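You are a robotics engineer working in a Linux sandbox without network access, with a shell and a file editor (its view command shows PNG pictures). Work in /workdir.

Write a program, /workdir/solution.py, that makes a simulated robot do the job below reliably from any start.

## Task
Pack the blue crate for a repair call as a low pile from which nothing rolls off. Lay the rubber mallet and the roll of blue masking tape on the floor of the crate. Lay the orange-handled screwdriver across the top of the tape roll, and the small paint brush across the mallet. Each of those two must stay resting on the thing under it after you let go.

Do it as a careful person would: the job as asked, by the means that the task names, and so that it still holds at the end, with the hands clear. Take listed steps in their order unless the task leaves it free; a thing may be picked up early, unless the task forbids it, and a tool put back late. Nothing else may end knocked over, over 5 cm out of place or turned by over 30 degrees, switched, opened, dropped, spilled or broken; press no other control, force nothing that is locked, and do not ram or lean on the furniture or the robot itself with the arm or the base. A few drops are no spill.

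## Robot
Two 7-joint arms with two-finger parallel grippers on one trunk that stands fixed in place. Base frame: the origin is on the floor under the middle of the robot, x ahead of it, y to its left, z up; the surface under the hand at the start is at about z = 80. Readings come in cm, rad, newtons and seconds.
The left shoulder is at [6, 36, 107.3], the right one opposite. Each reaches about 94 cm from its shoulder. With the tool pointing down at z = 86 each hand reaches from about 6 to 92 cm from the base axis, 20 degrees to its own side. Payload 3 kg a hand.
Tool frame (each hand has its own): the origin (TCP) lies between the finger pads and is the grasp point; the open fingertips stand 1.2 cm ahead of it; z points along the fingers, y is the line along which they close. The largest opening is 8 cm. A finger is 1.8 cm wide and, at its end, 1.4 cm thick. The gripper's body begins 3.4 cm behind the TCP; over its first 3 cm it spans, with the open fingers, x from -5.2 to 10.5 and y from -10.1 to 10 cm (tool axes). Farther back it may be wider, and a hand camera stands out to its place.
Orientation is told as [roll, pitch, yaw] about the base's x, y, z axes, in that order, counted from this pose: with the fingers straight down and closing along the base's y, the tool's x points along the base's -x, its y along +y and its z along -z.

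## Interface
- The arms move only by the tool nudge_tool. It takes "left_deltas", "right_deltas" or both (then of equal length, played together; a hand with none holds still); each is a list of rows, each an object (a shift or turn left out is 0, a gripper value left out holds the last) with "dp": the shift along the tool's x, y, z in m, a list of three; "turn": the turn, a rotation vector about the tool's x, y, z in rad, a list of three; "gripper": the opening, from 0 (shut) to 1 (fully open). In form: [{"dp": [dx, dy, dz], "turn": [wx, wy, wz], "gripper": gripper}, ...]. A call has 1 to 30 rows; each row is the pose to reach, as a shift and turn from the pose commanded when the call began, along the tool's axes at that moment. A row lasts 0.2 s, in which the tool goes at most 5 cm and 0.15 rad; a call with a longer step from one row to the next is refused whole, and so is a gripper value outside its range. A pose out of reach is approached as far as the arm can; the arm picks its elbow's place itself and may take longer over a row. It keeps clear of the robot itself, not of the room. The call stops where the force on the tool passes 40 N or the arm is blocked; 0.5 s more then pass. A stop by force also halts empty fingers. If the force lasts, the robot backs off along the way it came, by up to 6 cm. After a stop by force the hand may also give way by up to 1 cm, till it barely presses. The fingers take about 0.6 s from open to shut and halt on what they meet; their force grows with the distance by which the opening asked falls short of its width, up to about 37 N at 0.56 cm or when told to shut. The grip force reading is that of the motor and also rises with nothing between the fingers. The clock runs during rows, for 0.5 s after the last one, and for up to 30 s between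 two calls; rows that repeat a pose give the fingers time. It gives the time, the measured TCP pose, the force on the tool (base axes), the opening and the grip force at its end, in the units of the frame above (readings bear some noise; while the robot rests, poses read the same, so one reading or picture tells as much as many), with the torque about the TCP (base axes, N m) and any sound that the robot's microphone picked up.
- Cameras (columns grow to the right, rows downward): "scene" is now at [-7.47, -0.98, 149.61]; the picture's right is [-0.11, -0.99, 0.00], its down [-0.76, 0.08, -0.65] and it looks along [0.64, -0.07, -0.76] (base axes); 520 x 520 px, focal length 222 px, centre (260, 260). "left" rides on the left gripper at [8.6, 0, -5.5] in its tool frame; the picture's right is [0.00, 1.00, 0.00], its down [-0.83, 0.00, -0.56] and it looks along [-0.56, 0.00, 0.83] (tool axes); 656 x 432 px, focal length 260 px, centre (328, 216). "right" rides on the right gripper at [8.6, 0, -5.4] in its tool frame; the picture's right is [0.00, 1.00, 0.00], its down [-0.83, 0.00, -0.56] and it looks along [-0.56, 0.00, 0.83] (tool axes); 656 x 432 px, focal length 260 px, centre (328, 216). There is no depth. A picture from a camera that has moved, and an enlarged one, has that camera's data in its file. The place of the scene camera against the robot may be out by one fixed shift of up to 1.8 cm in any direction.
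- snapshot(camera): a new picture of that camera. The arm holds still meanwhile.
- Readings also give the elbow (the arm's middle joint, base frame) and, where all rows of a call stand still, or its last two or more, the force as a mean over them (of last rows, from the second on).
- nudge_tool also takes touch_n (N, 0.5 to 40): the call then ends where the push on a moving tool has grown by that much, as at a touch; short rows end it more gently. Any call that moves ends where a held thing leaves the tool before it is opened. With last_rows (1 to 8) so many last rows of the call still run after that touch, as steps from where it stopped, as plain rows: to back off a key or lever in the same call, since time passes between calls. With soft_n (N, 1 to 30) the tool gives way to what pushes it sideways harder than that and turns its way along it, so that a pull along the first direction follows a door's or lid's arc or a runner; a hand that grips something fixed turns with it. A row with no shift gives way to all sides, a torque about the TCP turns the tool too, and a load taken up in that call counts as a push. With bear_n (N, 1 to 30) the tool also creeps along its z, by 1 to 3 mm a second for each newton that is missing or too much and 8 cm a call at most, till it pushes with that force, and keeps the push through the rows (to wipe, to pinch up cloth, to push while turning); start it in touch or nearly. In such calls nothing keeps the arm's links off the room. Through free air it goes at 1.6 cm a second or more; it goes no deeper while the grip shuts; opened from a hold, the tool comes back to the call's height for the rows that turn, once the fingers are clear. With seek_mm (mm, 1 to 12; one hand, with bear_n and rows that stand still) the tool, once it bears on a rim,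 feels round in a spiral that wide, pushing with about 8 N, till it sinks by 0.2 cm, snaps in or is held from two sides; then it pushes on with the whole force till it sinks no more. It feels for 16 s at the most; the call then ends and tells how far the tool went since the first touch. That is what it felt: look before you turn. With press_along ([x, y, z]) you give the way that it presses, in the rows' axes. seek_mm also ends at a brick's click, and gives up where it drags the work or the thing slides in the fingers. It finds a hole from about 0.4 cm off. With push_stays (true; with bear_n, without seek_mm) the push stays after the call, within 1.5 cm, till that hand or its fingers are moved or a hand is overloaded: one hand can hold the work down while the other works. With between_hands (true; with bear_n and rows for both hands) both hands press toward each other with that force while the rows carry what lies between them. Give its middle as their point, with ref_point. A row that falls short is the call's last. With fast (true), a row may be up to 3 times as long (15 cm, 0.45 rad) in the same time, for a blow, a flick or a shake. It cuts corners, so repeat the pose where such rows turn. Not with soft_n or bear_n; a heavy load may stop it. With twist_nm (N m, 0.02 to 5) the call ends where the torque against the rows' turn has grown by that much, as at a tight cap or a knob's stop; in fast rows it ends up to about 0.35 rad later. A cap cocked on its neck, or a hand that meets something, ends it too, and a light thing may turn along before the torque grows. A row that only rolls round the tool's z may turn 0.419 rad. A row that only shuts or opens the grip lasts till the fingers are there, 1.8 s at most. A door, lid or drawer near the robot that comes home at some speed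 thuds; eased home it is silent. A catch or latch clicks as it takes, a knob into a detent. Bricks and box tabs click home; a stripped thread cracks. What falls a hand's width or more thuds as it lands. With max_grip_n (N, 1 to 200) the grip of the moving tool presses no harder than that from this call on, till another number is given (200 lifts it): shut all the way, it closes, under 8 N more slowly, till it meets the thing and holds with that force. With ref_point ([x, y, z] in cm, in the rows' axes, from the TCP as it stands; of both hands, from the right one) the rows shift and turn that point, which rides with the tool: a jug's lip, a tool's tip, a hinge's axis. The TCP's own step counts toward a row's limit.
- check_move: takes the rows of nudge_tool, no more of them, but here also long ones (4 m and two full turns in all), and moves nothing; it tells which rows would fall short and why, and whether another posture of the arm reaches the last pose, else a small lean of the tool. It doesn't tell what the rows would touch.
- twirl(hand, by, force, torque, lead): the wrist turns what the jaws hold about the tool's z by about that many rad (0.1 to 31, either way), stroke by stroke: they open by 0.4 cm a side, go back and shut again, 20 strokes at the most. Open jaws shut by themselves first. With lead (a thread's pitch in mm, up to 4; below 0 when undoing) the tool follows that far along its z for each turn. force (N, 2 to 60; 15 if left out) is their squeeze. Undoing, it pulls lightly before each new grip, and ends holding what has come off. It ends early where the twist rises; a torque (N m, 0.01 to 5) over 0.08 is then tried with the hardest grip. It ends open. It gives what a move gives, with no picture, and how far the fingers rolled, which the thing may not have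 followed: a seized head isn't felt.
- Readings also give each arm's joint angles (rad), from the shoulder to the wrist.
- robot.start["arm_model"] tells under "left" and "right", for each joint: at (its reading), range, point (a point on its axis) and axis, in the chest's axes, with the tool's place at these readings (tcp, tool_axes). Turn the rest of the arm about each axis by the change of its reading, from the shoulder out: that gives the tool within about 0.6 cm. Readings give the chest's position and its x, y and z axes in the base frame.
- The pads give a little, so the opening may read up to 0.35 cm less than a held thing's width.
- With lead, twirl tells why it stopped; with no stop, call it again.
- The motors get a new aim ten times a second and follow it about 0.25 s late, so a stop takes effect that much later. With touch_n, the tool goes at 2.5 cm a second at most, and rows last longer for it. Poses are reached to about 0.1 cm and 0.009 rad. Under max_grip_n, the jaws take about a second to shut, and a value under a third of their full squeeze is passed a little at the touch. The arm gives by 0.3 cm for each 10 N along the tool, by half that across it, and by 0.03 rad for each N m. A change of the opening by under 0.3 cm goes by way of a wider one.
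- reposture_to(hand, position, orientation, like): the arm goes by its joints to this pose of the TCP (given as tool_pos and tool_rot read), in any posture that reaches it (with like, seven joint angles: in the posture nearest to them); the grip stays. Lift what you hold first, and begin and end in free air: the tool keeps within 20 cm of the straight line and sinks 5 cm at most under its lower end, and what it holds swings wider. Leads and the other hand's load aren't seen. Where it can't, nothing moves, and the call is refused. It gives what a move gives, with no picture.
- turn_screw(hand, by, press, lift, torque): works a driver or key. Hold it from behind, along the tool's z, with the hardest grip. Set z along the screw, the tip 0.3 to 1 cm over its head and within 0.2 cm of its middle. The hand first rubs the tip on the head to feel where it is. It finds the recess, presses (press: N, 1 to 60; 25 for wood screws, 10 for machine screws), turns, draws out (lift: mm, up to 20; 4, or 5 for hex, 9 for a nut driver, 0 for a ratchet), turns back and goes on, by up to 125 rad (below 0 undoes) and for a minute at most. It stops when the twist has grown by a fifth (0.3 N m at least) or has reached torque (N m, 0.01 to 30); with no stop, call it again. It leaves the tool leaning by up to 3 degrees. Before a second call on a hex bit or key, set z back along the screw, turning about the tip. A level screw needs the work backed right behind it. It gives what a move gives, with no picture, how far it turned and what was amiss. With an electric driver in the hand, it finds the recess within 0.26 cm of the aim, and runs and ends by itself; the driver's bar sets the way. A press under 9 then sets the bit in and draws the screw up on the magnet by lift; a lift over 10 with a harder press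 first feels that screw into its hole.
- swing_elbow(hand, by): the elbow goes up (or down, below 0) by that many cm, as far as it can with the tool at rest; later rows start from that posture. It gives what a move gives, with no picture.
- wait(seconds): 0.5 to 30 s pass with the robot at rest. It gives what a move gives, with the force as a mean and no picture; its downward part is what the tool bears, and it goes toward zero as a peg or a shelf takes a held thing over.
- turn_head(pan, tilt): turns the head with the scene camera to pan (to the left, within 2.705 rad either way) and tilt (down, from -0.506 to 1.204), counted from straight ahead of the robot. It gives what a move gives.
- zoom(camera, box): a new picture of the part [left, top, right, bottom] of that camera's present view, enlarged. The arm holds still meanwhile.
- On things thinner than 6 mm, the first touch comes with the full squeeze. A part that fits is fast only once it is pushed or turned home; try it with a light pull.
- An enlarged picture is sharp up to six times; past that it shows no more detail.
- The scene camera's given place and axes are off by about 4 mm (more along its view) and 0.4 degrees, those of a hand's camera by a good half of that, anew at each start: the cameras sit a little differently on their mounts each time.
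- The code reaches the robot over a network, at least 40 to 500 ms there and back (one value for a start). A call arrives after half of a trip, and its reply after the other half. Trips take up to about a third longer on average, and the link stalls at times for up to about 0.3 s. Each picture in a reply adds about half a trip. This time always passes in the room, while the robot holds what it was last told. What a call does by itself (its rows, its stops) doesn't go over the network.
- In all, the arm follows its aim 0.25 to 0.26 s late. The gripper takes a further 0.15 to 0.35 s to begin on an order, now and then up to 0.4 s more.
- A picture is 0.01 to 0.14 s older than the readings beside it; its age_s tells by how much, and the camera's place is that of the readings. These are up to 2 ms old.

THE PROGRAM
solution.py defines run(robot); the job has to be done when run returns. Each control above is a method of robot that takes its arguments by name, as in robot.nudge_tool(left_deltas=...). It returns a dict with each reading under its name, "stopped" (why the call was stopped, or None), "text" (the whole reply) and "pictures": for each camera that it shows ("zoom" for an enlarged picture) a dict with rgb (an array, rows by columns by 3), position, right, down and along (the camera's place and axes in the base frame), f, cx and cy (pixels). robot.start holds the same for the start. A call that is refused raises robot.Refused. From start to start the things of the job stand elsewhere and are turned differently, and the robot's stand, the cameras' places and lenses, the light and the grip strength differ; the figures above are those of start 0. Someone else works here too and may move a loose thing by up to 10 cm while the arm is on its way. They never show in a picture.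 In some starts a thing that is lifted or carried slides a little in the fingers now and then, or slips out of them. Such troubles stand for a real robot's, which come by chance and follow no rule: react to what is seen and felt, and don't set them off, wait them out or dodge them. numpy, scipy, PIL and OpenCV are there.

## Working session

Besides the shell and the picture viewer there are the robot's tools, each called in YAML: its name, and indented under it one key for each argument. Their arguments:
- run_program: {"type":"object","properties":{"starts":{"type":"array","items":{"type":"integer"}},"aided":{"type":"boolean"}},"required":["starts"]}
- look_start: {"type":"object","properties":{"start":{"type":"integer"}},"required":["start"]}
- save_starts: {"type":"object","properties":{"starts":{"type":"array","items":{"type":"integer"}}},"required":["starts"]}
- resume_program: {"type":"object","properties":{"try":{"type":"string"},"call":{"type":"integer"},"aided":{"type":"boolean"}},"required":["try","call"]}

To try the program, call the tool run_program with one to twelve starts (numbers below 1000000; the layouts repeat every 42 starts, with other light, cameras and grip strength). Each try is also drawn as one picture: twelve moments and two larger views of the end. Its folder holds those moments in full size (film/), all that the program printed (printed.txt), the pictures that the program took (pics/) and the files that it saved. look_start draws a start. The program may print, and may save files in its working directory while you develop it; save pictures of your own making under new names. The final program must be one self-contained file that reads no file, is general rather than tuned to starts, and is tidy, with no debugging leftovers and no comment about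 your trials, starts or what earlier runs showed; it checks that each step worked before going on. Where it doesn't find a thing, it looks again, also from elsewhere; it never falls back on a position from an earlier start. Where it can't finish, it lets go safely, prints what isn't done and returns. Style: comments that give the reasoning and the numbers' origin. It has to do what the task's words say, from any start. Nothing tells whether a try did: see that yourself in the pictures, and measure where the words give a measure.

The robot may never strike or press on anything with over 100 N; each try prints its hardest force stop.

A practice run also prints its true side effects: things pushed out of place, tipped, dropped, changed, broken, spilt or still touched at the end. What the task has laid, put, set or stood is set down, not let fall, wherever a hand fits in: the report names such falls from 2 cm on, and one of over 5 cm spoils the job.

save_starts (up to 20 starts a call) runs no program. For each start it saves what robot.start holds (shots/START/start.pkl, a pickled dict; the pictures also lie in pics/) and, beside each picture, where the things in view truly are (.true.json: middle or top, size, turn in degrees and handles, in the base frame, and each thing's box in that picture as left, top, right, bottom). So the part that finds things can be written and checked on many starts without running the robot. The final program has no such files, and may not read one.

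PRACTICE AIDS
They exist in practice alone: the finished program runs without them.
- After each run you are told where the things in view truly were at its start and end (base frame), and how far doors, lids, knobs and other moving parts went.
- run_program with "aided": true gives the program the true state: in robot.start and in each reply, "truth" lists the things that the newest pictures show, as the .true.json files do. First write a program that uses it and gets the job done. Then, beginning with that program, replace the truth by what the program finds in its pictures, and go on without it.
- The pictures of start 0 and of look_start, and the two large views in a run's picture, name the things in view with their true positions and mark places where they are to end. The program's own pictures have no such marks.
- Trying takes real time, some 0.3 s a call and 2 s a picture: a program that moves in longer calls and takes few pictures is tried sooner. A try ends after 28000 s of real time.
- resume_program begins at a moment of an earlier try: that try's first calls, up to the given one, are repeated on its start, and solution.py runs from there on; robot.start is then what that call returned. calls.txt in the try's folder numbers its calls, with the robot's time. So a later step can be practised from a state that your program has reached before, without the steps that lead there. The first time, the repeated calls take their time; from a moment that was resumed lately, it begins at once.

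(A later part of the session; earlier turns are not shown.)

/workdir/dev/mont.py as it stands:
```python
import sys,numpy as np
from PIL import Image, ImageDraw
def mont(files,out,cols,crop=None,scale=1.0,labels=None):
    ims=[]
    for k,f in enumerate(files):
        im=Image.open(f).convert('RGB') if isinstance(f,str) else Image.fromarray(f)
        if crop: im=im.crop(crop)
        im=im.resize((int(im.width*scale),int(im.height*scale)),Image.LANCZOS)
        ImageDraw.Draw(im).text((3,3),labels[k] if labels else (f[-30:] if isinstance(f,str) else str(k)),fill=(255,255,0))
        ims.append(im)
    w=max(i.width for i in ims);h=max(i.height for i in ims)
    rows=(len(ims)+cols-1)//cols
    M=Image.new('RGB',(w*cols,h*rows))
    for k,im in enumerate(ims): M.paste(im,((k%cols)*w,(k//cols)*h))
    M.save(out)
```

View /workdir/dev/m_scene.png

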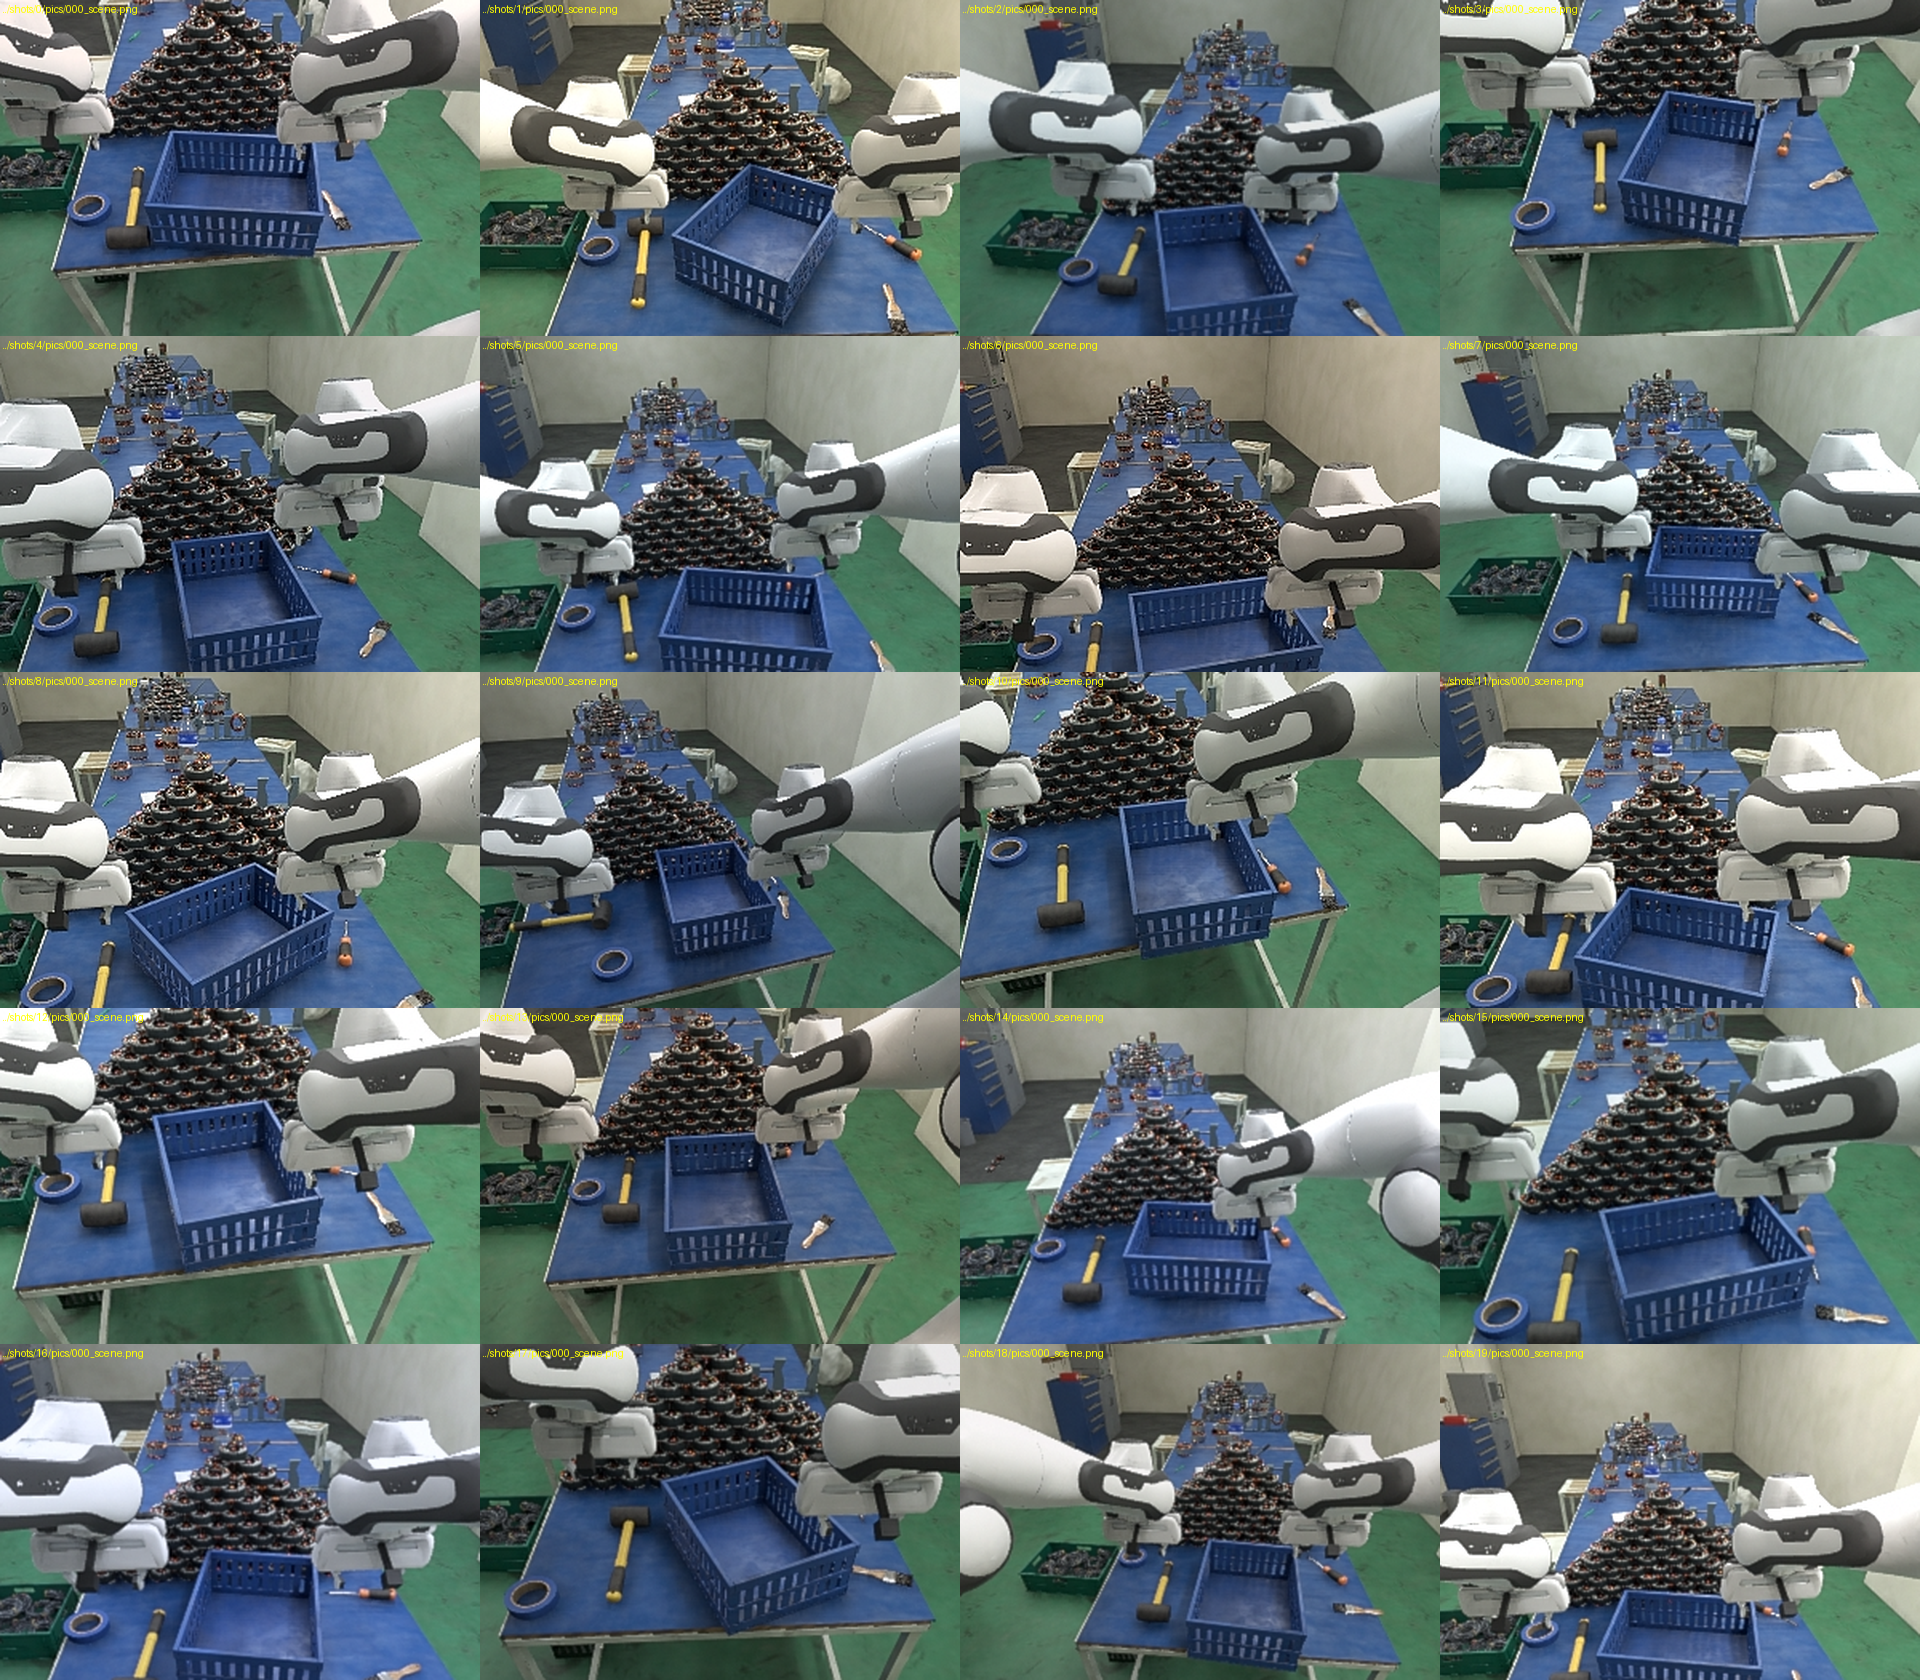

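```bash
cd /workdir; cat > dev/base.py <<'E'
import numpy as np, cv2, pickle, time
from scipy.spatial.transform import Rotation as Rot
DOWN = np.diag([-1.0, 1.0, -1.0])
def rz(a): return Rot.from_rotvec([0,0,a]).as_matrix()
def ry(a): return Rot.from_rotvec([0,a,0]).as_matrix()
def rx(a): return Rot.from_rotvec([a,0,0]).as_matrix()
class Bot:
    def __init__(s, robot):
        s.r=robot; s.last=robot.start; s.pics=[]
    def pose(s,h):
        return np.array(s.last[h+'_tool_pos'],float), Rot.from_euler('xyz',s.last[h+'_tool_rot']).as_matrix()@DOWN
    def rows(s,h,p,R,step=4.0,turn=0.12):
        p0,R0=s.pose(h)
        dp=R0.T@(np.array(p,float)-p0); w=Rot.from_matrix(R0.T@R).as_rotvec()
        n=max(1,int(np.ceil(max(np.linalg.norm(dp)/step,np.linalg.norm(w)/turn))))
        return [{'dp':(dp*k/n/100).tolist(),'turn':(w*k/n).tolist()} for k in range(1,n+1)]
    def move(s,h,p,R=None,step=4.0,turn=0.12,**kw):
        if R is None: R=s.pose(h)[1]
        while True:
            rows=s.rows(h,p,R,step,turn)
            s.last=s.r.nudge_tool(**{h+'_deltas':rows[:30]},**kw)
            if len(rows)<=30 or s.last['stopped']: break
        return s.last
    def grip(s,h,g,n=1,**kw):
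        s.last=s.r.nudge_tool(**{h+'_deltas':[{'gripper':g}]*n},**kw); return s.last
    def snap(s,c,tag=''):
        r=s.r.snapshot(camera=c); s.last={**s.last,**r}; return r['pictures'][c]
    def zoom(s,c,box):
        r=s.r.zoom(camera=c,box=box); s.last={**s.last,**r}; return r['pictures']['zoom']
    def truth(s,name):
        for t in s.last.get('truth',[]):
            if t['name']==name and 'centre' in t: return t
E
cat > dev/e1.py <<'E'
def run(robot):
    b=Bot(robot)
    print(robot.start.keys()); print(robot.start['truth'])
    t0=time.time()
    r=b.move('left',[68,24,100],DOWN)
    print(time.time()-t0, r.keys(), r['pictures'].keys(), r['text'])
    t0=time.time(); p=b.snap('left'); print(time.time()-t0, b.last['text'], b.last.keys())
    t0=time.time(); p=b.zoom('left',[100,0,500,300]); print(time.time()-t0,p['rgb'].shape,{k:v for k,v in p.items() if k!='rgb'})
    # camera straight down
    Rc=ry(0.596)@DOWN
    b.move('left',[66,22,112],Rc)
    b.snap('left'); b.zoom('left',[228,66,428,366])
    b.move('right',[59,-35,105],Rc)
    b.snap('right'); b.zoom('right',[228,116,428,316])
    b.move('right',[80,-45,100],DOWN)
    b.snap('right'); b.zoom('right',[228,116,428,316])
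    for tilt in (0,15,25,35,45):
        rows=b.rows('right',[100,-45,90],ry(-np.radians(tilt))@DOWN,step=100,turn=5)
        print(tilt, robot.check_move(right_deltas=rows)['text'])
    b.move('right',[62,-10,115],Rc)
    b.snap('right'); b.zoom('right',[128,66,528,366])
    b.zoom('scene',[130,130,390,330])
E
cat dev/base.py dev/e1.py > solution.py
```

```text
(no output)
```

run_program:
  starts: [0]
  aided: true

```text
start 0: the program ran to its end; ended at 14 s after 21 calls; force stops 0; side effects: none; picture: runs/002_start0/film.png
truly, at the start (base frame, cm): rubber mallet middle [65.9, 20.0, 82.9], turned -180.0 degrees; blue crate top [62.2, -8.6, 80.6], turned 80.0 degrees; masking tape middle [65.9, 32.0, 81.2], turned 90.0 degrees; cross screwdriver middle [97.1, -46.9, 81.5], turned 0.0 degrees; paint brush middle [59.4, -35.2, 80.6], turned -172.0 degrees; blue crate middle [62.2, -8.6, 87.5], turned 80.0 degrees; wound stator middle [104.4, 19.8, 93.5], turned 180.0 degrees; wound stator middle [104.3, 15.4, 97.2], turned -180.0 degrees; wound stator middle [104.4, 24.2, 89.8], turned 90.0 degrees
truly, at the end (base frame, cm): rubber mallet middle [65.9, 20.0, 82.9], turned -180.0 degrees; blue crate top [62.2, -8.6, 80.6], turned 80.0 degrees; masking tape middle [65.9, 32.0, 81.2], turned 90.0 degrees; paint brush middle [59.4, -35.2, 80.6], turned -172.0 degrees; blue crate middle [62.2, -8.6, 87.5], turned 80.0 degrees; wound stator middle [104.4, 11.0, 100.9], turned 88.0 degrees; wound stator middle [104.3, 15.4, 97.2], turned -180.0 degrees; wound stator middle [104.5, 6.6, 104.6], turned 91.0 degrees; wound stator middle [104.4, 19.8, 93.5], turned 180.0 degrees; wound stator middle [104.5, -2.2, 112.0], turned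 -179.0 degrees; wound stator middle [104.5, 2.2, 108.3], turned 179.0 degrees; wound stator middle [104.3, 6.6, 97.2], turned 91.0 degrees; wound stator middle [104.5, 11.0, 93.5], turned 88.0 degrees; wound stator middle [104.5, -2.2, 104.6], turned 92.0 degrees; wound stator middle [104.4, 24.2, 89.8], turned 90.0 degrees; wound stator middle [104.4, 2.2, 100.9], turned 89.0 degrees
 'right_joint angles', 'right_elbow', "left joints allow a turn about the tool's z of", 'chest position', 'chest axes', 'head pan, tilt', 'truth', 'pictures']) dict_keys([]) time_s: 1.9
left_tool_pos: [67.94, 24.06, 100.0]
left_tool_rot: [0.0, 0.0, 0.0]
left_wrist_force: [-0.1, 0.5, -0.4]
left_wrist_torque: [-0.01, 0.01, -0.01]
left_opening: 8.0
left_gripper_force: 0.0
left_joint angles: [0.136, 0.314, 0.059, 1.836, -0.023, 0.993, 0.206]
left_elbow: [23.02, 33.24, 134.68]
right_tool_pos: [50.8, -25.06, 106.75]
right_tool_rot: [0.0, 0.0, 0.0]
right_wrist_force: [-0.2, 0.6, -0.4]
right_wrist_torque: [-0.03, 0.03, -0.05]
right_opening: 8.02
right_gripper_force: 0.0
right_joint angles: [0.105, -0.255, 0.129, 2.36, 0.037, 1.035, 0.209]
right_elbow: [5.59, -35.16, 140.09]
left joints allow a turn about the tool's z of: [4.014, -1.92]
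chest position: [-0.01, 0.01, 107.31]
chest axes: [[1.0, 0.0, 0.0], [0.0, 1.0, 0.0], [0.0, 0.0, 1.0]]
head pan, tilt: [-0.11, 0.866]
1.2776825428009033 taken dict_keys(['stopped', 'text', 'time_s', 'left_tool_pos', 'left_tool_rot', 'left_wrist_force', 'left_wrist_torque', 'left_opening', 'left_gripper_force', 'left_joint angles', 'left_elbow', 'right_tool_pos', 'right_tool_rot', 'right_wrist_force', 'right_wrist_torque', 'right_opening', 'right_gripper_force', 'right_joint angles', 'right_elbow', "left joints allow a turn about the tool's z of", 'chest position', 'chest axes', 'head pan, tilt', 'truth', 'pictures', 'taken'])
1.1604626178741455 (432, 656, 3) {'position': array([ 59.36,  24.  , 105.48]), 'right': array([2.e-04, 1.e+00, 3.e-04]), 'down': array([ 8.273e-01, -4.000e-04,  5.617e-01]), 'along': array([ 5.617e-01,  2.000e-04, -8.273e-01]), 'f': 375.1, 'cx': 368.3, 'cy': 311.0, 'age_s': 0.021}
0 right hand would fall short: row 1 (row 1: the arm is stretched; short by 16.5 cm and 0.0 rad; no clear posture reaches the last pose from here)
15 right hand would fall short: row 1 (row 1: the arm is stretched; short by 13.7 cm and 0.157 rad; no clear posture reaches the last pose from here)
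25 right hand would fall short: row 1 (row 1: the arm is stretched; short by 10.4 cm and 0.192 rad; no clear posture reaches the last pose from here)
35 right hand would fall short: row 1 (row 1: the arm is stretched; short by 6.9 cm and 0.192 rad; no clear posture reaches the last pose from here)
45 right hand would fall short: row 1 (row 1: the arm is stretched; short by 3.7 cm and 0.122 rad; no clear posture reaches the last pose from here)
```

```bash
cd /workdir; ls runs runs/*/ runs/*/pics; cat runs/002_start0/calls.txt | cut -c1-200 | head -30; head -c 1500 runs/002_start0/printed.txt
```

```text
runs:
002_start0

runs/002_start0/:
calls.txt
film
film.png
pics
printed.txt
solution.py

runs/002_start0/pics:
000_left.json
000_left.png
000_right.json
000_right.png
000_scene.json
000_scene.png
002_left.json
002_left.png
003_zoom.json
003_zoom.png
005_left.json
005_left.png
006_zoom.json
006_zoom.png
009_right.json
009_right.png
010_zoom.json
010_zoom.png
012_right.json
012_right.png
013_zoom.json
013_zoom.png
021_right.json
021_right.png
022_zoom.json
022_zoom.png
023_zoom.json
023_zoom.png
1 1.9 s nudge_tool
2 2.1 s snapshot
3 2.3 s zoom
4 4.8 s nudge_tool
5 4.9 s snapshot
6 5.2 s zoom
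7 7.0 s nudge_tool
8 7.1 s snapshot
9 7.3 s zoom
10 9.9 s nudge_tool
11 10.1 s snapshot
12 10.3 s zoom
13 10.5 s check_move
14 10.6 s check_move
15 10.7 s check_move
16 10.9 s check_move
17 11.0 s check_move
18 13.8 s nudge_tool
19 14.0 s snapshot
20 14.2 s zoom
21 14.4 s zoom
dict_keys(['stopped', 'text', 'time_s', 'left_tool_pos', 'left_tool_rot', 'left_wrist_force', 'left_wrist_torque', 'left_opening', 'left_gripper_force', 'left_joint angles', 'left_elbow', 'right_tool_pos', 'right_tool_rot', 'right_wrist_force', 'right_wrist_torque', 'right_opening', 'right_gripper_force', 'right_joint angles', 'right_elbow', 'chest position', 'chest axes', 'head pan, tilt', 'truth', 'pictures', 'arm_model'])
[{'name': 'rubber mallet', 'centre': [65.9, 20.0, 82.9], 'size': [31.9, 10.1, 5.8], 'yaw': -180.0, 'tilt': 0, 'foot_top_z': [80.0, 85.8], 'handles': [[75.9, 20.0, 81.5]]}, {'name': 'blue crate', 'top': [62.2, -8.6, 80.6], 'size': [36.0, 26.0], 'yaw': 80.0}, {'name': 'masking tape', 'centre': [65.9, 32.0, 81.2], 'size': [11.2, 11.2, 2.5], 'yaw': 90.0, 'tilt': 0, 'foot_top_z': [80.0, 82.5]}, {'name': 'cross screwdriver', 'centre': [97.1, -46.9, 81.5], 'size': [20.4, 3.4, 3.1], 'yaw': 0.0, 'tilt': 0, 'foot_top_z': [80.0, 83.1], 'handles': [[91.5, -46.9, 81.5]]}, {'name': 'paint brush', 'centre': [59.4, -35.2, 80.6], 'size': [15.4, 3.6, 1.2], 'yaw': -172.0, 'tilt': 0, 'foot_top_z': [80.0, 81.2], 'handles': [[63.9, -34.5, 80.5]]}, {'name': 'blue crate', 'centre': [62.2, -8.6, 87.5], 'size': [40.0, 30.0, 15.0], 'yaw': 80.0, 'tilt': 0, 'foot_top_z': [80.0, 95.0]}, {'name': 'wound stator', 'centre': [104.4, 19.8, 93.5], 'size': [8.5, 8.5, 4.9], 'yaw': 180.0, 'tilt': 0, 'foot_top_z': [91.1, 96.0]}, {'name': 'wound stator', 'centre': [104.3, 15.4, 97.2], 'size': [8
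```

```bash
cd /workdir/dev; python3 -c "
from mont import mont
d='../runs/002_start0/pics/'
mont([d+f for f in ['003_zoom.png','005_left.png','009_right.png','010_zoom.png','012_right.png','013_zoom.png','021_right.png','023_zoom.png']],'m.png',3)
"
```

```text
(no output)
```

View /workdir/dev/m.png

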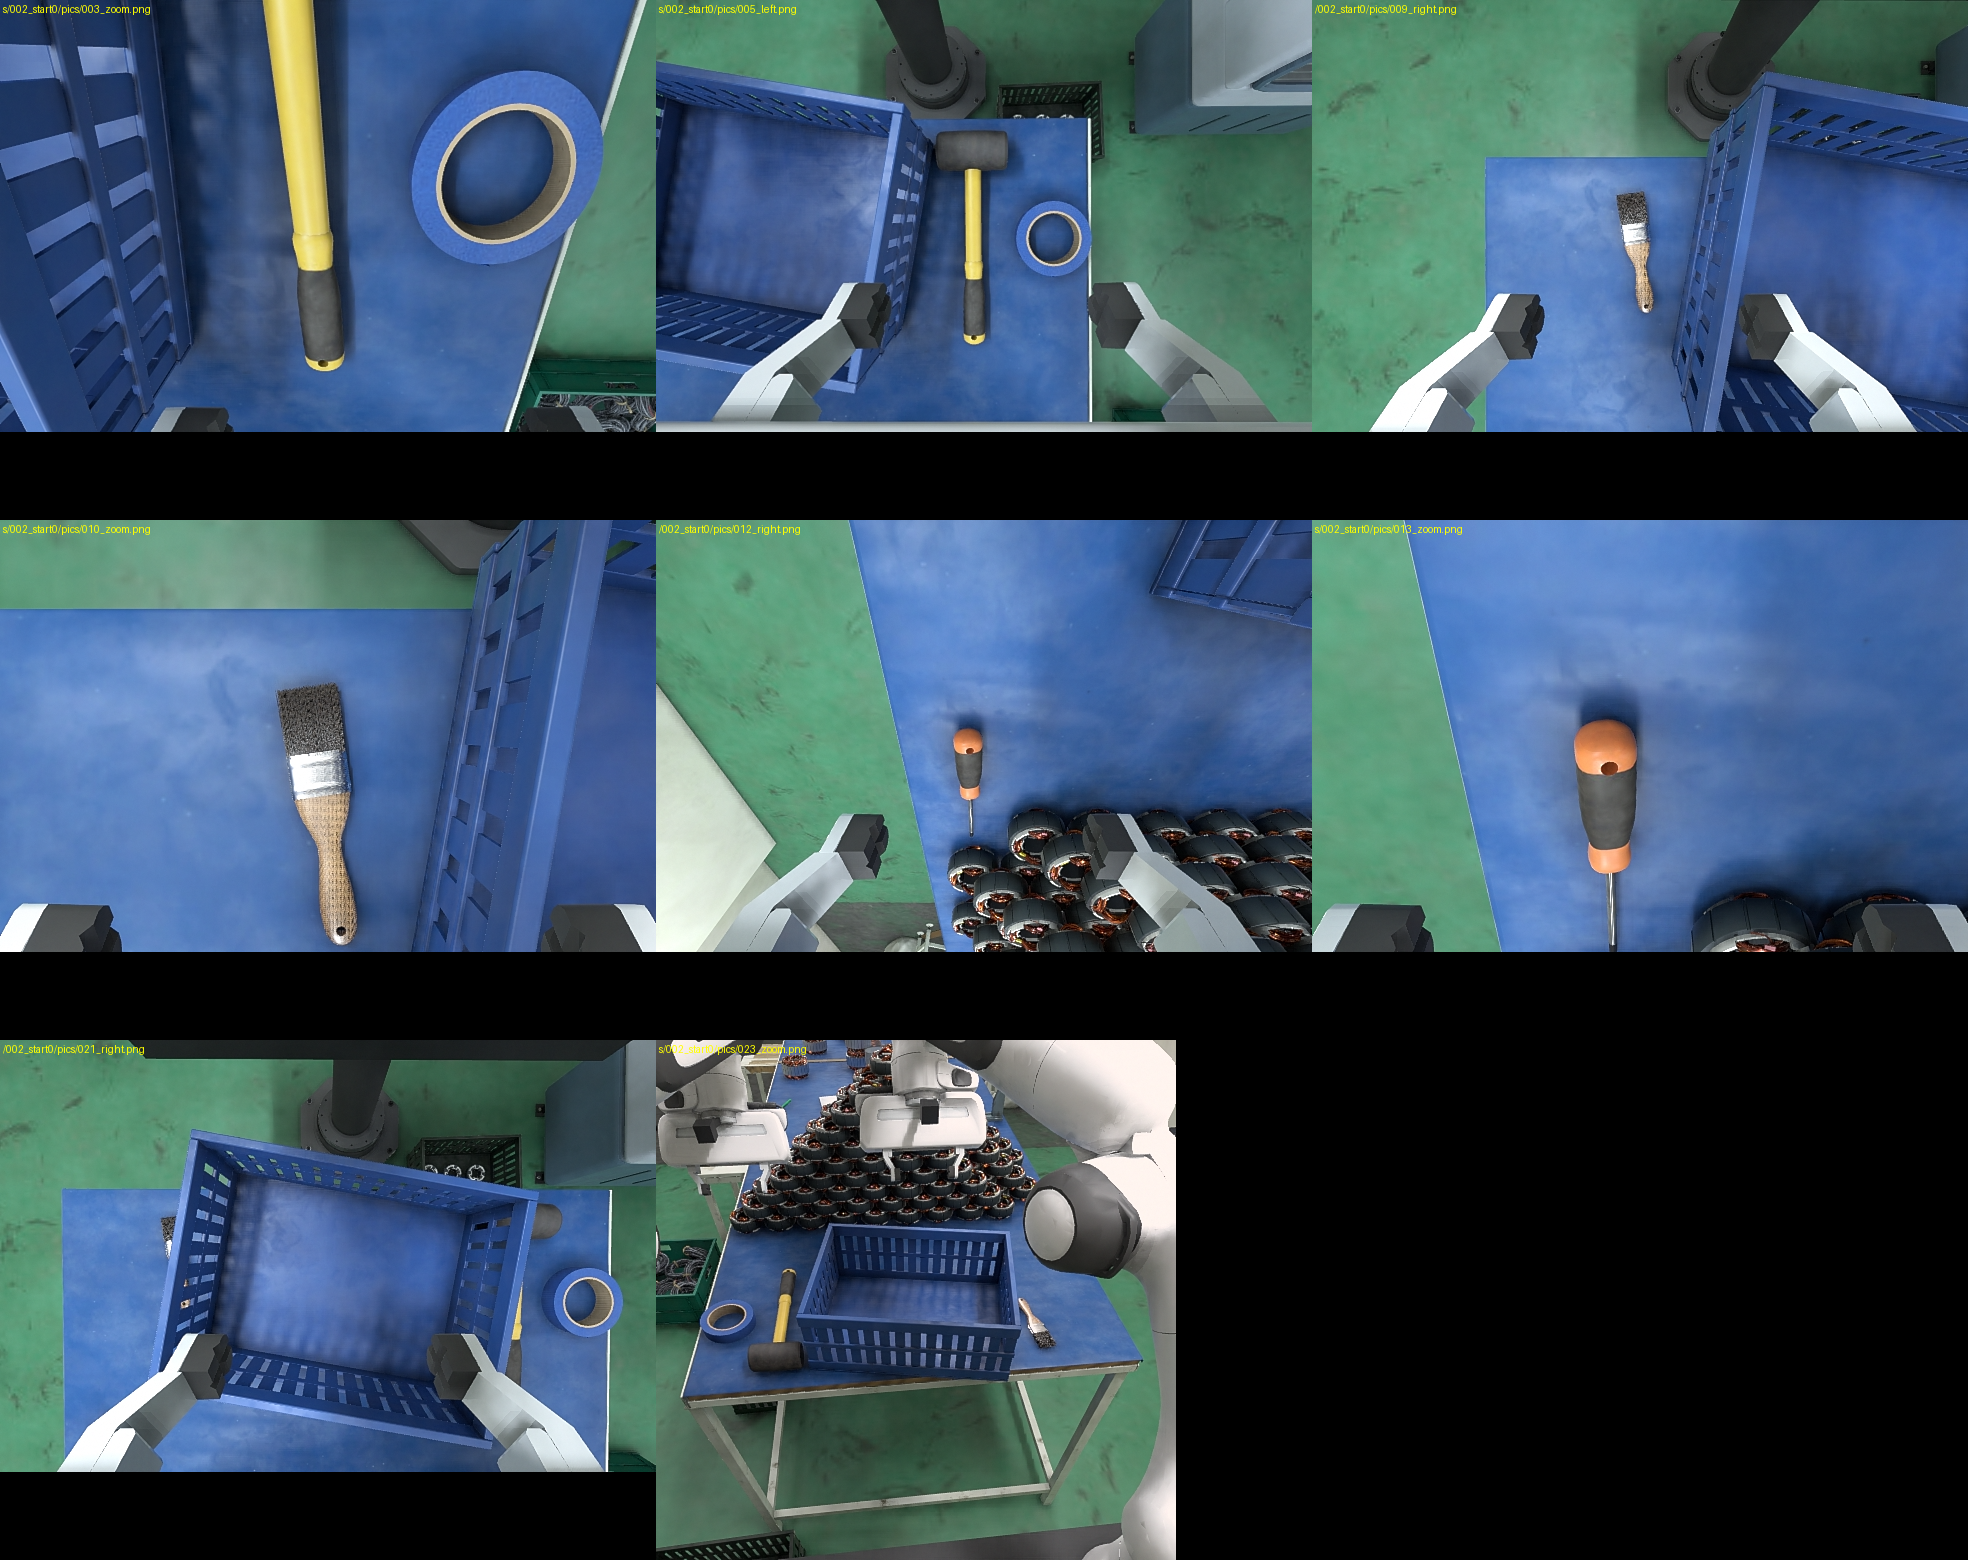

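```bash
cd /workdir; python3 - <<'E'
import json,numpy as np
for i in range(20):
    t=json.load(open(f'shots/{i}/pics/000_scene.true.json'))['things']
    st=[th['centre'] for th in t if 'stator' in th['name']]
    print(i, st[:3], set(th['name'] for th in t)-{'wound stator','rubber mallet','masking tape','cross screwdriver','paint brush','blue crate'})
E
cat > dev/e2.py <<'E'
def run(robot):
    b=Bot(robot)
    b.move('left',[52,22,104],DOWN)
    b.grip('left',0.0)
    def touch(R,z0,tag):
        b.move('left',[54,24,100],R)
        b.move('left',[54,24,z0],R)
        r=b.move('left',[54,24,z0-6],R,step=0.25,touch_n=2)
        p,Rm=b.pose('left')
        n=Rm.T@[0,0,-1.0]
        print(tag,'dir',n.round(3),'support',round(p[2]-80,2),r['stopped'],r['left_wrist_force'],r['left_wrist_torque'],r['time_s'])
        b.move('left',[54,24,100],R)
    touch(DOWN,84,'down')
    for t in (15,30,45,60):
        a=np.radians(t)
        touch(ry(-a)@DOWN,80+max(2,10.5*np.sin(a)-3.4*np.cos(a))+2,f'camdown {t}')
    for t in (30,45,60,75):
        a=np.radians(t)
        touch(ry(a)@DOWN,80+max(2,6*np.sin(a)-3.4*np.cos(a))+2,f'camup {t}')
    for t in (20,30,45,60):
        a=np.radians(t)
        touch(rx(-a)@DOWN,80+max(2,10.5*np.sin(a)-3.4*np.cos(a))+2,f'roll {t}')
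    b.grip('left',1.0)
    b.move('left',[55,15,112],rz(0)@DOWN)
    # look at the left hand from the side with the right camera
    b.move('right',[55,-25,122],rz(np.pi/2)@ry(-0.7)@DOWN)
    b.snap('right')
    b.move('left',[55,15,112],rz(-np.pi/2)@DOWN)
    b.snap('right')
E
cat dev/base.py dev/e2.py > solution.py
```

```text
0 [[104.4, 19.8, 93.5], [104.3, 15.4, 97.2], [104.4, 24.2, 89.8]] set()
1 [] set()
2 [[104.3, -5.4, 100.9], [104.3, -9.8, 97.2], [104.3, -1.0, 104.6]] set()
3 [] set()
4 [] set()
5 [[104.3, 15.4, 97.2], [104.4, 11.0, 100.9], [104.4, 19.8, 93.5]] set()
6 [] set()
7 [] set()
8 [] set()
9 [] set()
10 [] set()
11 [] set()
12 [] set()
13 [[104.3, -19.8, 97.2], [104.5, -24.2, 93.5], [104.3, -15.4, 100.9]] set()
14 [] set()
15 [] set()
16 [] set()
17 [] set()
18 [] set()
19 [] set()
```

run_program:
  starts: [14]
  aided: true

```text
start 14: the program ran to its end; ended at 172 s after 120 calls; force stops 2, the hardest at 40 N; side effects: none; picture: runs/003_start14/film.png
truly, at the start (base frame, cm): rubber mallet middle [81.3, 21.8, 82.9], turned 176.0 degrees; blue crate top [78.6, -12.7, 80.6], turned -102.0 degrees; masking tape middle [92.6, 37.6, 81.2], turned -5.0 degrees; cross screwdriver middle [94.0, -42.3, 81.5], turned 8.0 degrees; paint brush middle [58.1, -45.1, 80.6], turned 28.0 degrees; blue crate middle [78.6, -12.7, 87.5], turned -102.0 degrees
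truly, at the end (base frame, cm): rubber mallet middle [81.3, 21.8, 82.9], turned 176.0 degrees; masking tape middle [92.6, 37.6, 81.2], turned -5.0 degrees; cross screwdriver middle [94.0, -42.3, 81.5], turned 8.0 degrees; paint brush middle [58.1, -45.1, 80.6], turned 28.0 degrees
0.6, -0.9, 0.1] [0.0, 0.01, -0.01] 17.4
camdown 30 dir [0.499 0.002 0.867] support 1.52 stopped in row 13 (left hand): the force on the tool changed by as much as was asked; the commanded pose now lies on the row's line, as far along as the tool got [-0.7, -0.2, -0.1] [0.04, 0.0, 0.01] 25.6
camdown 45 dir [ 0.685 -0.012  0.729] support 8.27 None [-0.4, -0.2, 0.3] [0.01, -0.04, 0.0] 40.1
camdown 60 dir [ 0.767 -0.104  0.633] support 9.8 None [-0.1, 0.0, 0.4] [-0.01, 0.03, -0.03] 99.7
camup 30 dir [-0.505  0.002  0.863] support 1.51 stopped in row 12 (left hand): the force on the tool changed by as much as was asked; the commanded pose now lies on the row's line, as far along as the tool got [-0.4, 0.5, -0.7] [0.0, 0.01, -0.02] 108.4
camup 45 dir [-0.708  0.     0.706] support 1.48 stopped in row 12 (left hand): the force on the tool changed by as much as was asked; the commanded pose now lies on the row's line, as far along as the tool got [-0.6, -0.4, 1.0] [-0.03, 0.02, 0.01] 115.7
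camup 60 dir [-0.866  0.005  0.5  ] support 3.01 stopped in row 12 (left hand): the force on the tool changed by as much as was asked; the commanded pose now lies on the row's line, as far along as the tool got [0.1, -0.4, 0.0] [0.01, -0.03, -0.01] 123.1
camup 75 dir [-0.967  0.003  0.254] support 6.7 stopped in row 2 (left hand): the force on the tool changed by as much as was asked; the commanded pose now lies on the row's line, as far along as the tool got [-0.8, 0.3, 0.1] [0.0, -0.01, 0.04] 128.7
roll 20 dir [0.    0.337 0.941] support 1.64 stopped in row 12 (left hand): the force on the tool changed by as much as was asked; the commanded pose now lies on the row's line, as far along as the tool got [-0.3, 0.4, 0.3] [0.0, 0.01, 0.02] 137.6
roll 30 dir [0.    0.495 0.869] support 1.78 stopped in row 13 (left hand): the force on the tool changed by as much as was asked; the commanded pose now lies on the row's line, as far along as the tool got [0.6, -0.4, 0.6] [0.01, -0.02, 0.01] 144.9
roll 45 dir [-0.002  0.706  0.708] support 4.17 stopped in row 14 (left hand): the force on the tool passed its limit at 40 N (the readings are from after the stop); the commanded pose is now the measured one [0.4, -0.2, -0.1] [0.01, 0.01, 0.0] 152.4
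roll 60 dir [0.002 0.867 0.498] support 6.55 stopped in row 13 (left hand): the force on the tool changed by as much as was asked; the commanded pose now lies on the row's line, as far along as the tool got [0.0, 0.1, 0.6] [-0.03, 0.01, 0.0] 159.5
```

```bash
cd /workdir; cut -c1-60 runs/003_start14/printed.txt; ls runs/003_start14/pics; cd dev; python3 -c "
from mont import mont
import glob
mont(sorted(glob.glob('../runs/003_start14/pics/*right.png'))[1:],'m.png',2)
"
```

```text
down dir [0.    0.005 1.   ] support 1.24 stopped in row 14 
camdown 15 dir [0.261 0.002 0.965] support 1.44 stopped in r
camdown 30 dir [0.499 0.002 0.867] support 1.52 stopped in r
camdown 45 dir [ 0.685 -0.012  0.729] support 8.27 None [-0.
camdown 60 dir [ 0.767 -0.104  0.633] support 9.8 None [-0.1
camup 30 dir [-0.505  0.002  0.863] support 1.51 stopped in 
camup 45 dir [-0.708  0.     0.706] support 1.48 stopped in 
camup 60 dir [-0.866  0.005  0.5  ] support 3.01 stopped in 
camup 75 dir [-0.967  0.003  0.254] support 6.7 stopped in r
roll 20 dir [0.    0.337 0.941] support 1.64 stopped in row 
roll 30 dir [0.    0.495 0.869] support 1.78 stopped in row 
roll 45 dir [-0.002  0.706  0.708] support 4.17 stopped in r
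roll 60 dir [0.002 0.867 0.498] support 6.55 stopped in row 
000_left.json
000_left.png
000_right.json
000_right.png
000_scene.json
000_scene.png
145_right.json
145_right.png
147_right.json
147_right.png
```

View /workdir/dev/m.png

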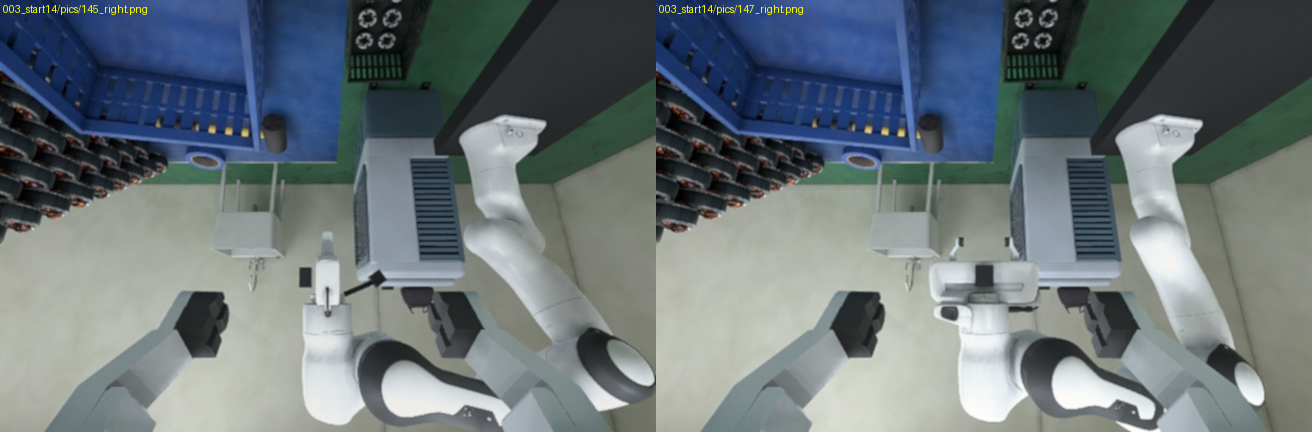

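```bash
cd /workdir; cat >> dev/base.py <<'E'
    def camto(s,h,c,yaw=0.0):
        R=rz(yaw)@ry(0.596)@DOWN
        s.move(h,np.array(c,float)-R@[8.6,0,-5.5],R)
    def mean(s,h,n=12):
        F=[];T=[]
        for i in range(n):
            r=s.r.wait(seconds=0.5);F.append(r[h+'_wrist_force']);T.append(r[h+'_wrist_torque'])
        return np.mean(F,0).round(2),np.mean(T,0).round(3)
E
cat > dev/e3.py <<'E'
def run(robot):
    b=Bot(robot)
    b.move('right',[50,-45,112],DOWN)
    b.camto('left',[71,13.7,115]); b.zoom('left',[198,76,458,356]); print(b.last['truth'])
    b.camto('left',[61,13.7,108]); b.zoom('left',[228,146,428,286])
    b.camto('left',[79,13.7,108]); b.zoom('left',[228,116,428,316])
    b.camto('left',[61.2,29.1,108]); b.zoom('left',[228,146,428,286])
    b.camto('right',[58.8,-49.9,105],np.radians(39-90)); b.zoom('right',[228,156,428,276])
    b.camto('right',[79.7,-46.1,113],np.radians(14-90)); b.zoom('right',[228,156,428,276])
    # mallet pick
    b.move('left',[63,13.7,100],DOWN); print('free',b.mean('left'))
    b.move('left',[63,13.7,83.0],DOWN,step=2); b.snap('left')
    r=b.grip('left',0.0); print('mallet',r['left_opening'],r['left_gripper_force'])
    b.move('left',[63,13.7,100],DOWN,step=2); print('held',b.mean('left'),b.last['left_opening']); b.snap('left')
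    b.move('left',[55,15,112],DOWN,step=2)
    b.move('right',[55,-25,122],rz(np.pi/2)@ry(-0.7)@DOWN)
    b.zoom('right',[228,150,428,350]); print(b.truth('rubber mallet'))
    b.move('right',[50,-45,112],DOWN)
    b.move('left',[55,0,100],DOWN,step=2)
    b.move('left',[55,0,84],DOWN,step=2)
    r=b.move('left',[55,0,81],DOWN,step=0.2,touch_n=3); print(r['stopped'],r['left_tool_pos'])
    b.grip('left',0.7); b.move('left',[55,0,105]); b.snap('left'); print(b.truth('rubber mallet'))
    b.move('left',[50,35,110])
E
cat dev/base.py dev/e3.py > solution.py; cat shots/7/pics/*.true.json | tr '{' '\n' | grep crate
```

```text
(no output)
```

run_program:
  starts: [7]
  aided: true

```text
start 7: the program ran to its end; ended at 71 s after 54 calls; force stops 1, the hardest at 45 N; side effects: none; picture: runs/004_start7/film.png
truly, at the start (base frame, cm): rubber mallet middle [71.0, 13.7, 82.9], turned -180.0 degrees; masking tape middle [61.2, 29.1, 81.2], turned 76.0 degrees; cross screwdriver middle [79.7, -46.1, 81.5], turned 14.0 degrees; paint brush middle [58.8, -49.9, 80.6], turned 39.0 degrees
truly, at the end (base frame, cm): rubber mallet middle [61.1, -0.2, 91.8], turned -179.0 degrees; blue crate top [81.1, -15.8, 80.6], turned 82.0 degrees; masking tape middle [61.2, 29.1, 81.2], turned 76.0 degrees; cross screwdriver middle [79.7, -46.1, 81.5], turned 14.0 degrees; paint brush middle [58.8, -49.9, 80.6], turned 39.0 degrees
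rewdriver', 'centre': [79.7, -46.1, 81.5], 'size': [20.4, 3.4, 3.1], 'yaw': 14.0, 'tilt': 0, 'foot_top_z': [80.0, 83.1], 'handles': [[74.2, -47.5, 81.5]]}, {'name': 'paint brush', 'centre': [58.8, -49.9, 80.6], 'size': [15.4, 3.6, 1.2], 'yaw': 39.0, 'tilt': 0, 'foot_top_z': [80.0, 81.2], 'handles': [[55.3, -52.7, 80.5]]}, {'name': 'wound stator', 'centre': [104.4, 11.0, 100.9], 'size': [8.5, 8.5, 4.9], 'yaw': 88.0, 'tilt': 0, 'foot_top_z': [98.5, 103.4]}, {'name': 'wound stator', 'centre': [104.5, 6.6, 104.6], 'size': [8.5, 8.5, 4.9], 'yaw': 91.0, 'tilt': 0, 'foot_top_z': [102.2, 107.1]}, {'name': 'wound stator', 'centre': [104.3, 15.4, 97.2], 'size': [8.5, 8.5, 4.9], 'yaw': -180.0, 'tilt': 0, 'foot_top_z': [94.8, 99.7]}, {'name': 'wound stator', 'centre': [104.3, 6.6, 97.2], 'size': [8.5, 8.5, 4.9], 'yaw': 91.0, 'tilt': 0, 'foot_top_z': [94.8, 99.7]}, {'name': 'wound stator', 'centre': [104.5, 2.2, 108.3], 'size': [8.5, 8.5, 4.9], 'yaw': 179.0, 'tilt': 0, 'foot_top_z': [105.9, 110.8]}, {'name': 'wound stator', 'centre': [104.4, 2.2, 100.9], 'size': [8.5, 8.5, 4.9], 'yaw': 89.0, 'tilt': 0, 'foot_top_z': [98.5, 103.4]}, {'name': 'wound stator', 'centre': [104.5, 11.0, 93.5], 'size': [8.5, 8.5, 4.9], 'yaw': 88.0, 'tilt': 0, 'foot_top_z': [91.1, 96.0]}, {'name': 'wound stator', 'centre': [104.4, 19.8, 93.5], 'size': [8.5, 8.5, 4.9], 'yaw': 180.0, 'tilt': 0, 'foot_top_z': [91.1, 96.0]}, {'name': 'wound stator', 'centre': [104.5, -2.2, 104.6], 'size': [8.5, 8.5, 4.9], 'yaw': 92.0, 'tilt': 0, 'foot_top_z': [102.2, 107.1]}, {'name': 'blue crate', 'centre': [81.0, -15.8, 87.5], 'size': [40.0, 30.0, 15.0], 'yaw': 82.0, 'tilt': 0, 'foot_top_z': [80.0, 95.0]}, {'name': 'wound stator', 'centre': [104.5, -2.2, 112.0], 'size': [8.5, 8.5, 4.9], 'yaw': -179.0, 'tilt': 0, 'foot_top_z': [109.6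, 114.5]}]
free (array([0.21, 0.13, 0.14]), array([ 0.002, -0.002,  0.001]))
mallet 2.3 22.6
held (array([ 0.28,  0.09, -4.73]), array([-0.004, -0.033, -0.01 ])) 2.3
{'name': 'rubber mallet', 'centre': [63.1, 14.9, 112.0], 'size': [31.9, 10.1, 5.8], 'yaw': -180.0, 'tilt': 0, 'foot_top_z': [109.1, 114.9], 'handles': [[73.2, 15.0, 110.6]]}
stopped in row 2 (left hand): the force on the tool changed by as much as was asked; the commanded pose now lies on the row's line, as far along as the tool got [55.42, -0.28, 86.4]
{'name': 'rubber mallet', 'centre': [61.1, -0.2, 91.8], 'size': [31.9, 10.1, 5.8], 'yaw': -179.0, 'tilt': 43, 'foot_top_z': [78.8, 104.8], 'handles': [[69.4, -0.1, 97.6]]}
```

```bash
cd /workdir/dev; ls ../runs/004_start7/pics/*.png | xargs -n1 basename | tr '\n' ' '; cat > util.py <<'E'
import json,numpy as np,cv2
from PIL import Image
def load(f):
    f=f.replace('.png','')
    d=json.load(open(f+'.json'))
    for k in ('position','right','down','along'): d[k]=np.array(d[k],float)
    d['rgb']=np.array(Image.open(f+'.png').convert('RGB'))
    return d
def proj(p,P):
    q=np.asarray(P,float)-p['position']; z=q@p['along']
    return np.stack([p['cx']+p['f']*(q@p['right'])/z, p['cy']+p['f']*(q@p['down'])/z],-1)
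def rect(p,c,yaw,L,W,res,zf,off=0.5):
    a=np.radians(yaw); u=np.arange(-L,L+1e-6,res); v=np.arange(W,-W-1e-6,-res)
    U,V=np.meshgrid(u,v)
    P=np.stack([c[0]+U*np.cos(a)-V*np.sin(a),c[1]+U*np.sin(a)+V*np.cos(a),zf(U) if callable(zf) else zf+0*U],-1)
    m=(proj(p,P)-off).astype(np.float32)
    return cv2.remap(p['rgb'],m[...,0],m[...,1],cv2.INTER_LINEAR)
def grid(im,L,W,res):
    im=im.copy()
    for k in range(int(-L),int(L)+1):
        x=int(round((k+L)/res)); cv2.line(im,(x,0),(x,12),(255,255,0),1); cv2.putText(im,str(k),(x-6,26),0,0.4,(255,255,255),1)
        for j in range(int(-W),int(W)+1):
            cv2.circle(im,(x,int(round((W-j)/res))),1,(255,0,0),-1)
    return im
E
python3 - <<'E'
from util import *
import glob
z=sorted(glob.glob('../runs/004_start7/pics/*zoom.png'))
P=[load(f) for f in z]
r=0.02
ims=[grid(rect(P[0],(71,13.7),180,17,6,r,lambda U:82.2-0.055*U*-1),17,6,r),
 np.hstack([grid(rect(P[4],(58.8,-49.9),39,9,3,r,80.6),9,3,r)]),
 grid(rect(P[5],(79.7,-46.1),14,11,3,r,81.3),11,3,r)]
t=grid(rect(P[3],(61.2,29.1),0,6,6,r,82.5),6,6,r)
M=np.zeros((1210+440,1710,3),np.uint8);y=0
for im in ims: M[y:y+im.shape[0],:im.shape[1]]=im;y+=im.shape[0]
M[603:603+t.shape[0],1105:1105+t.shape[1]]=t
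M[1210:1210+432,:656]=P[6]['rgb']
l=sorted(glob.glob('../runs/004_start7/pics/*left.png'))
M[1210:1210+432,660:660+656]=load(l[2])['rgb']
Image.fromarray(M).save('m.png')
E
```

```text
000_left.png 000_right.png 000_scene.png 003_zoom.png 005_zoom.png 008_zoom.png 010_zoom.png 012_zoom.png 015_zoom.png 033_left.png 051_left.png 055_zoom.png 064_left.png 
```

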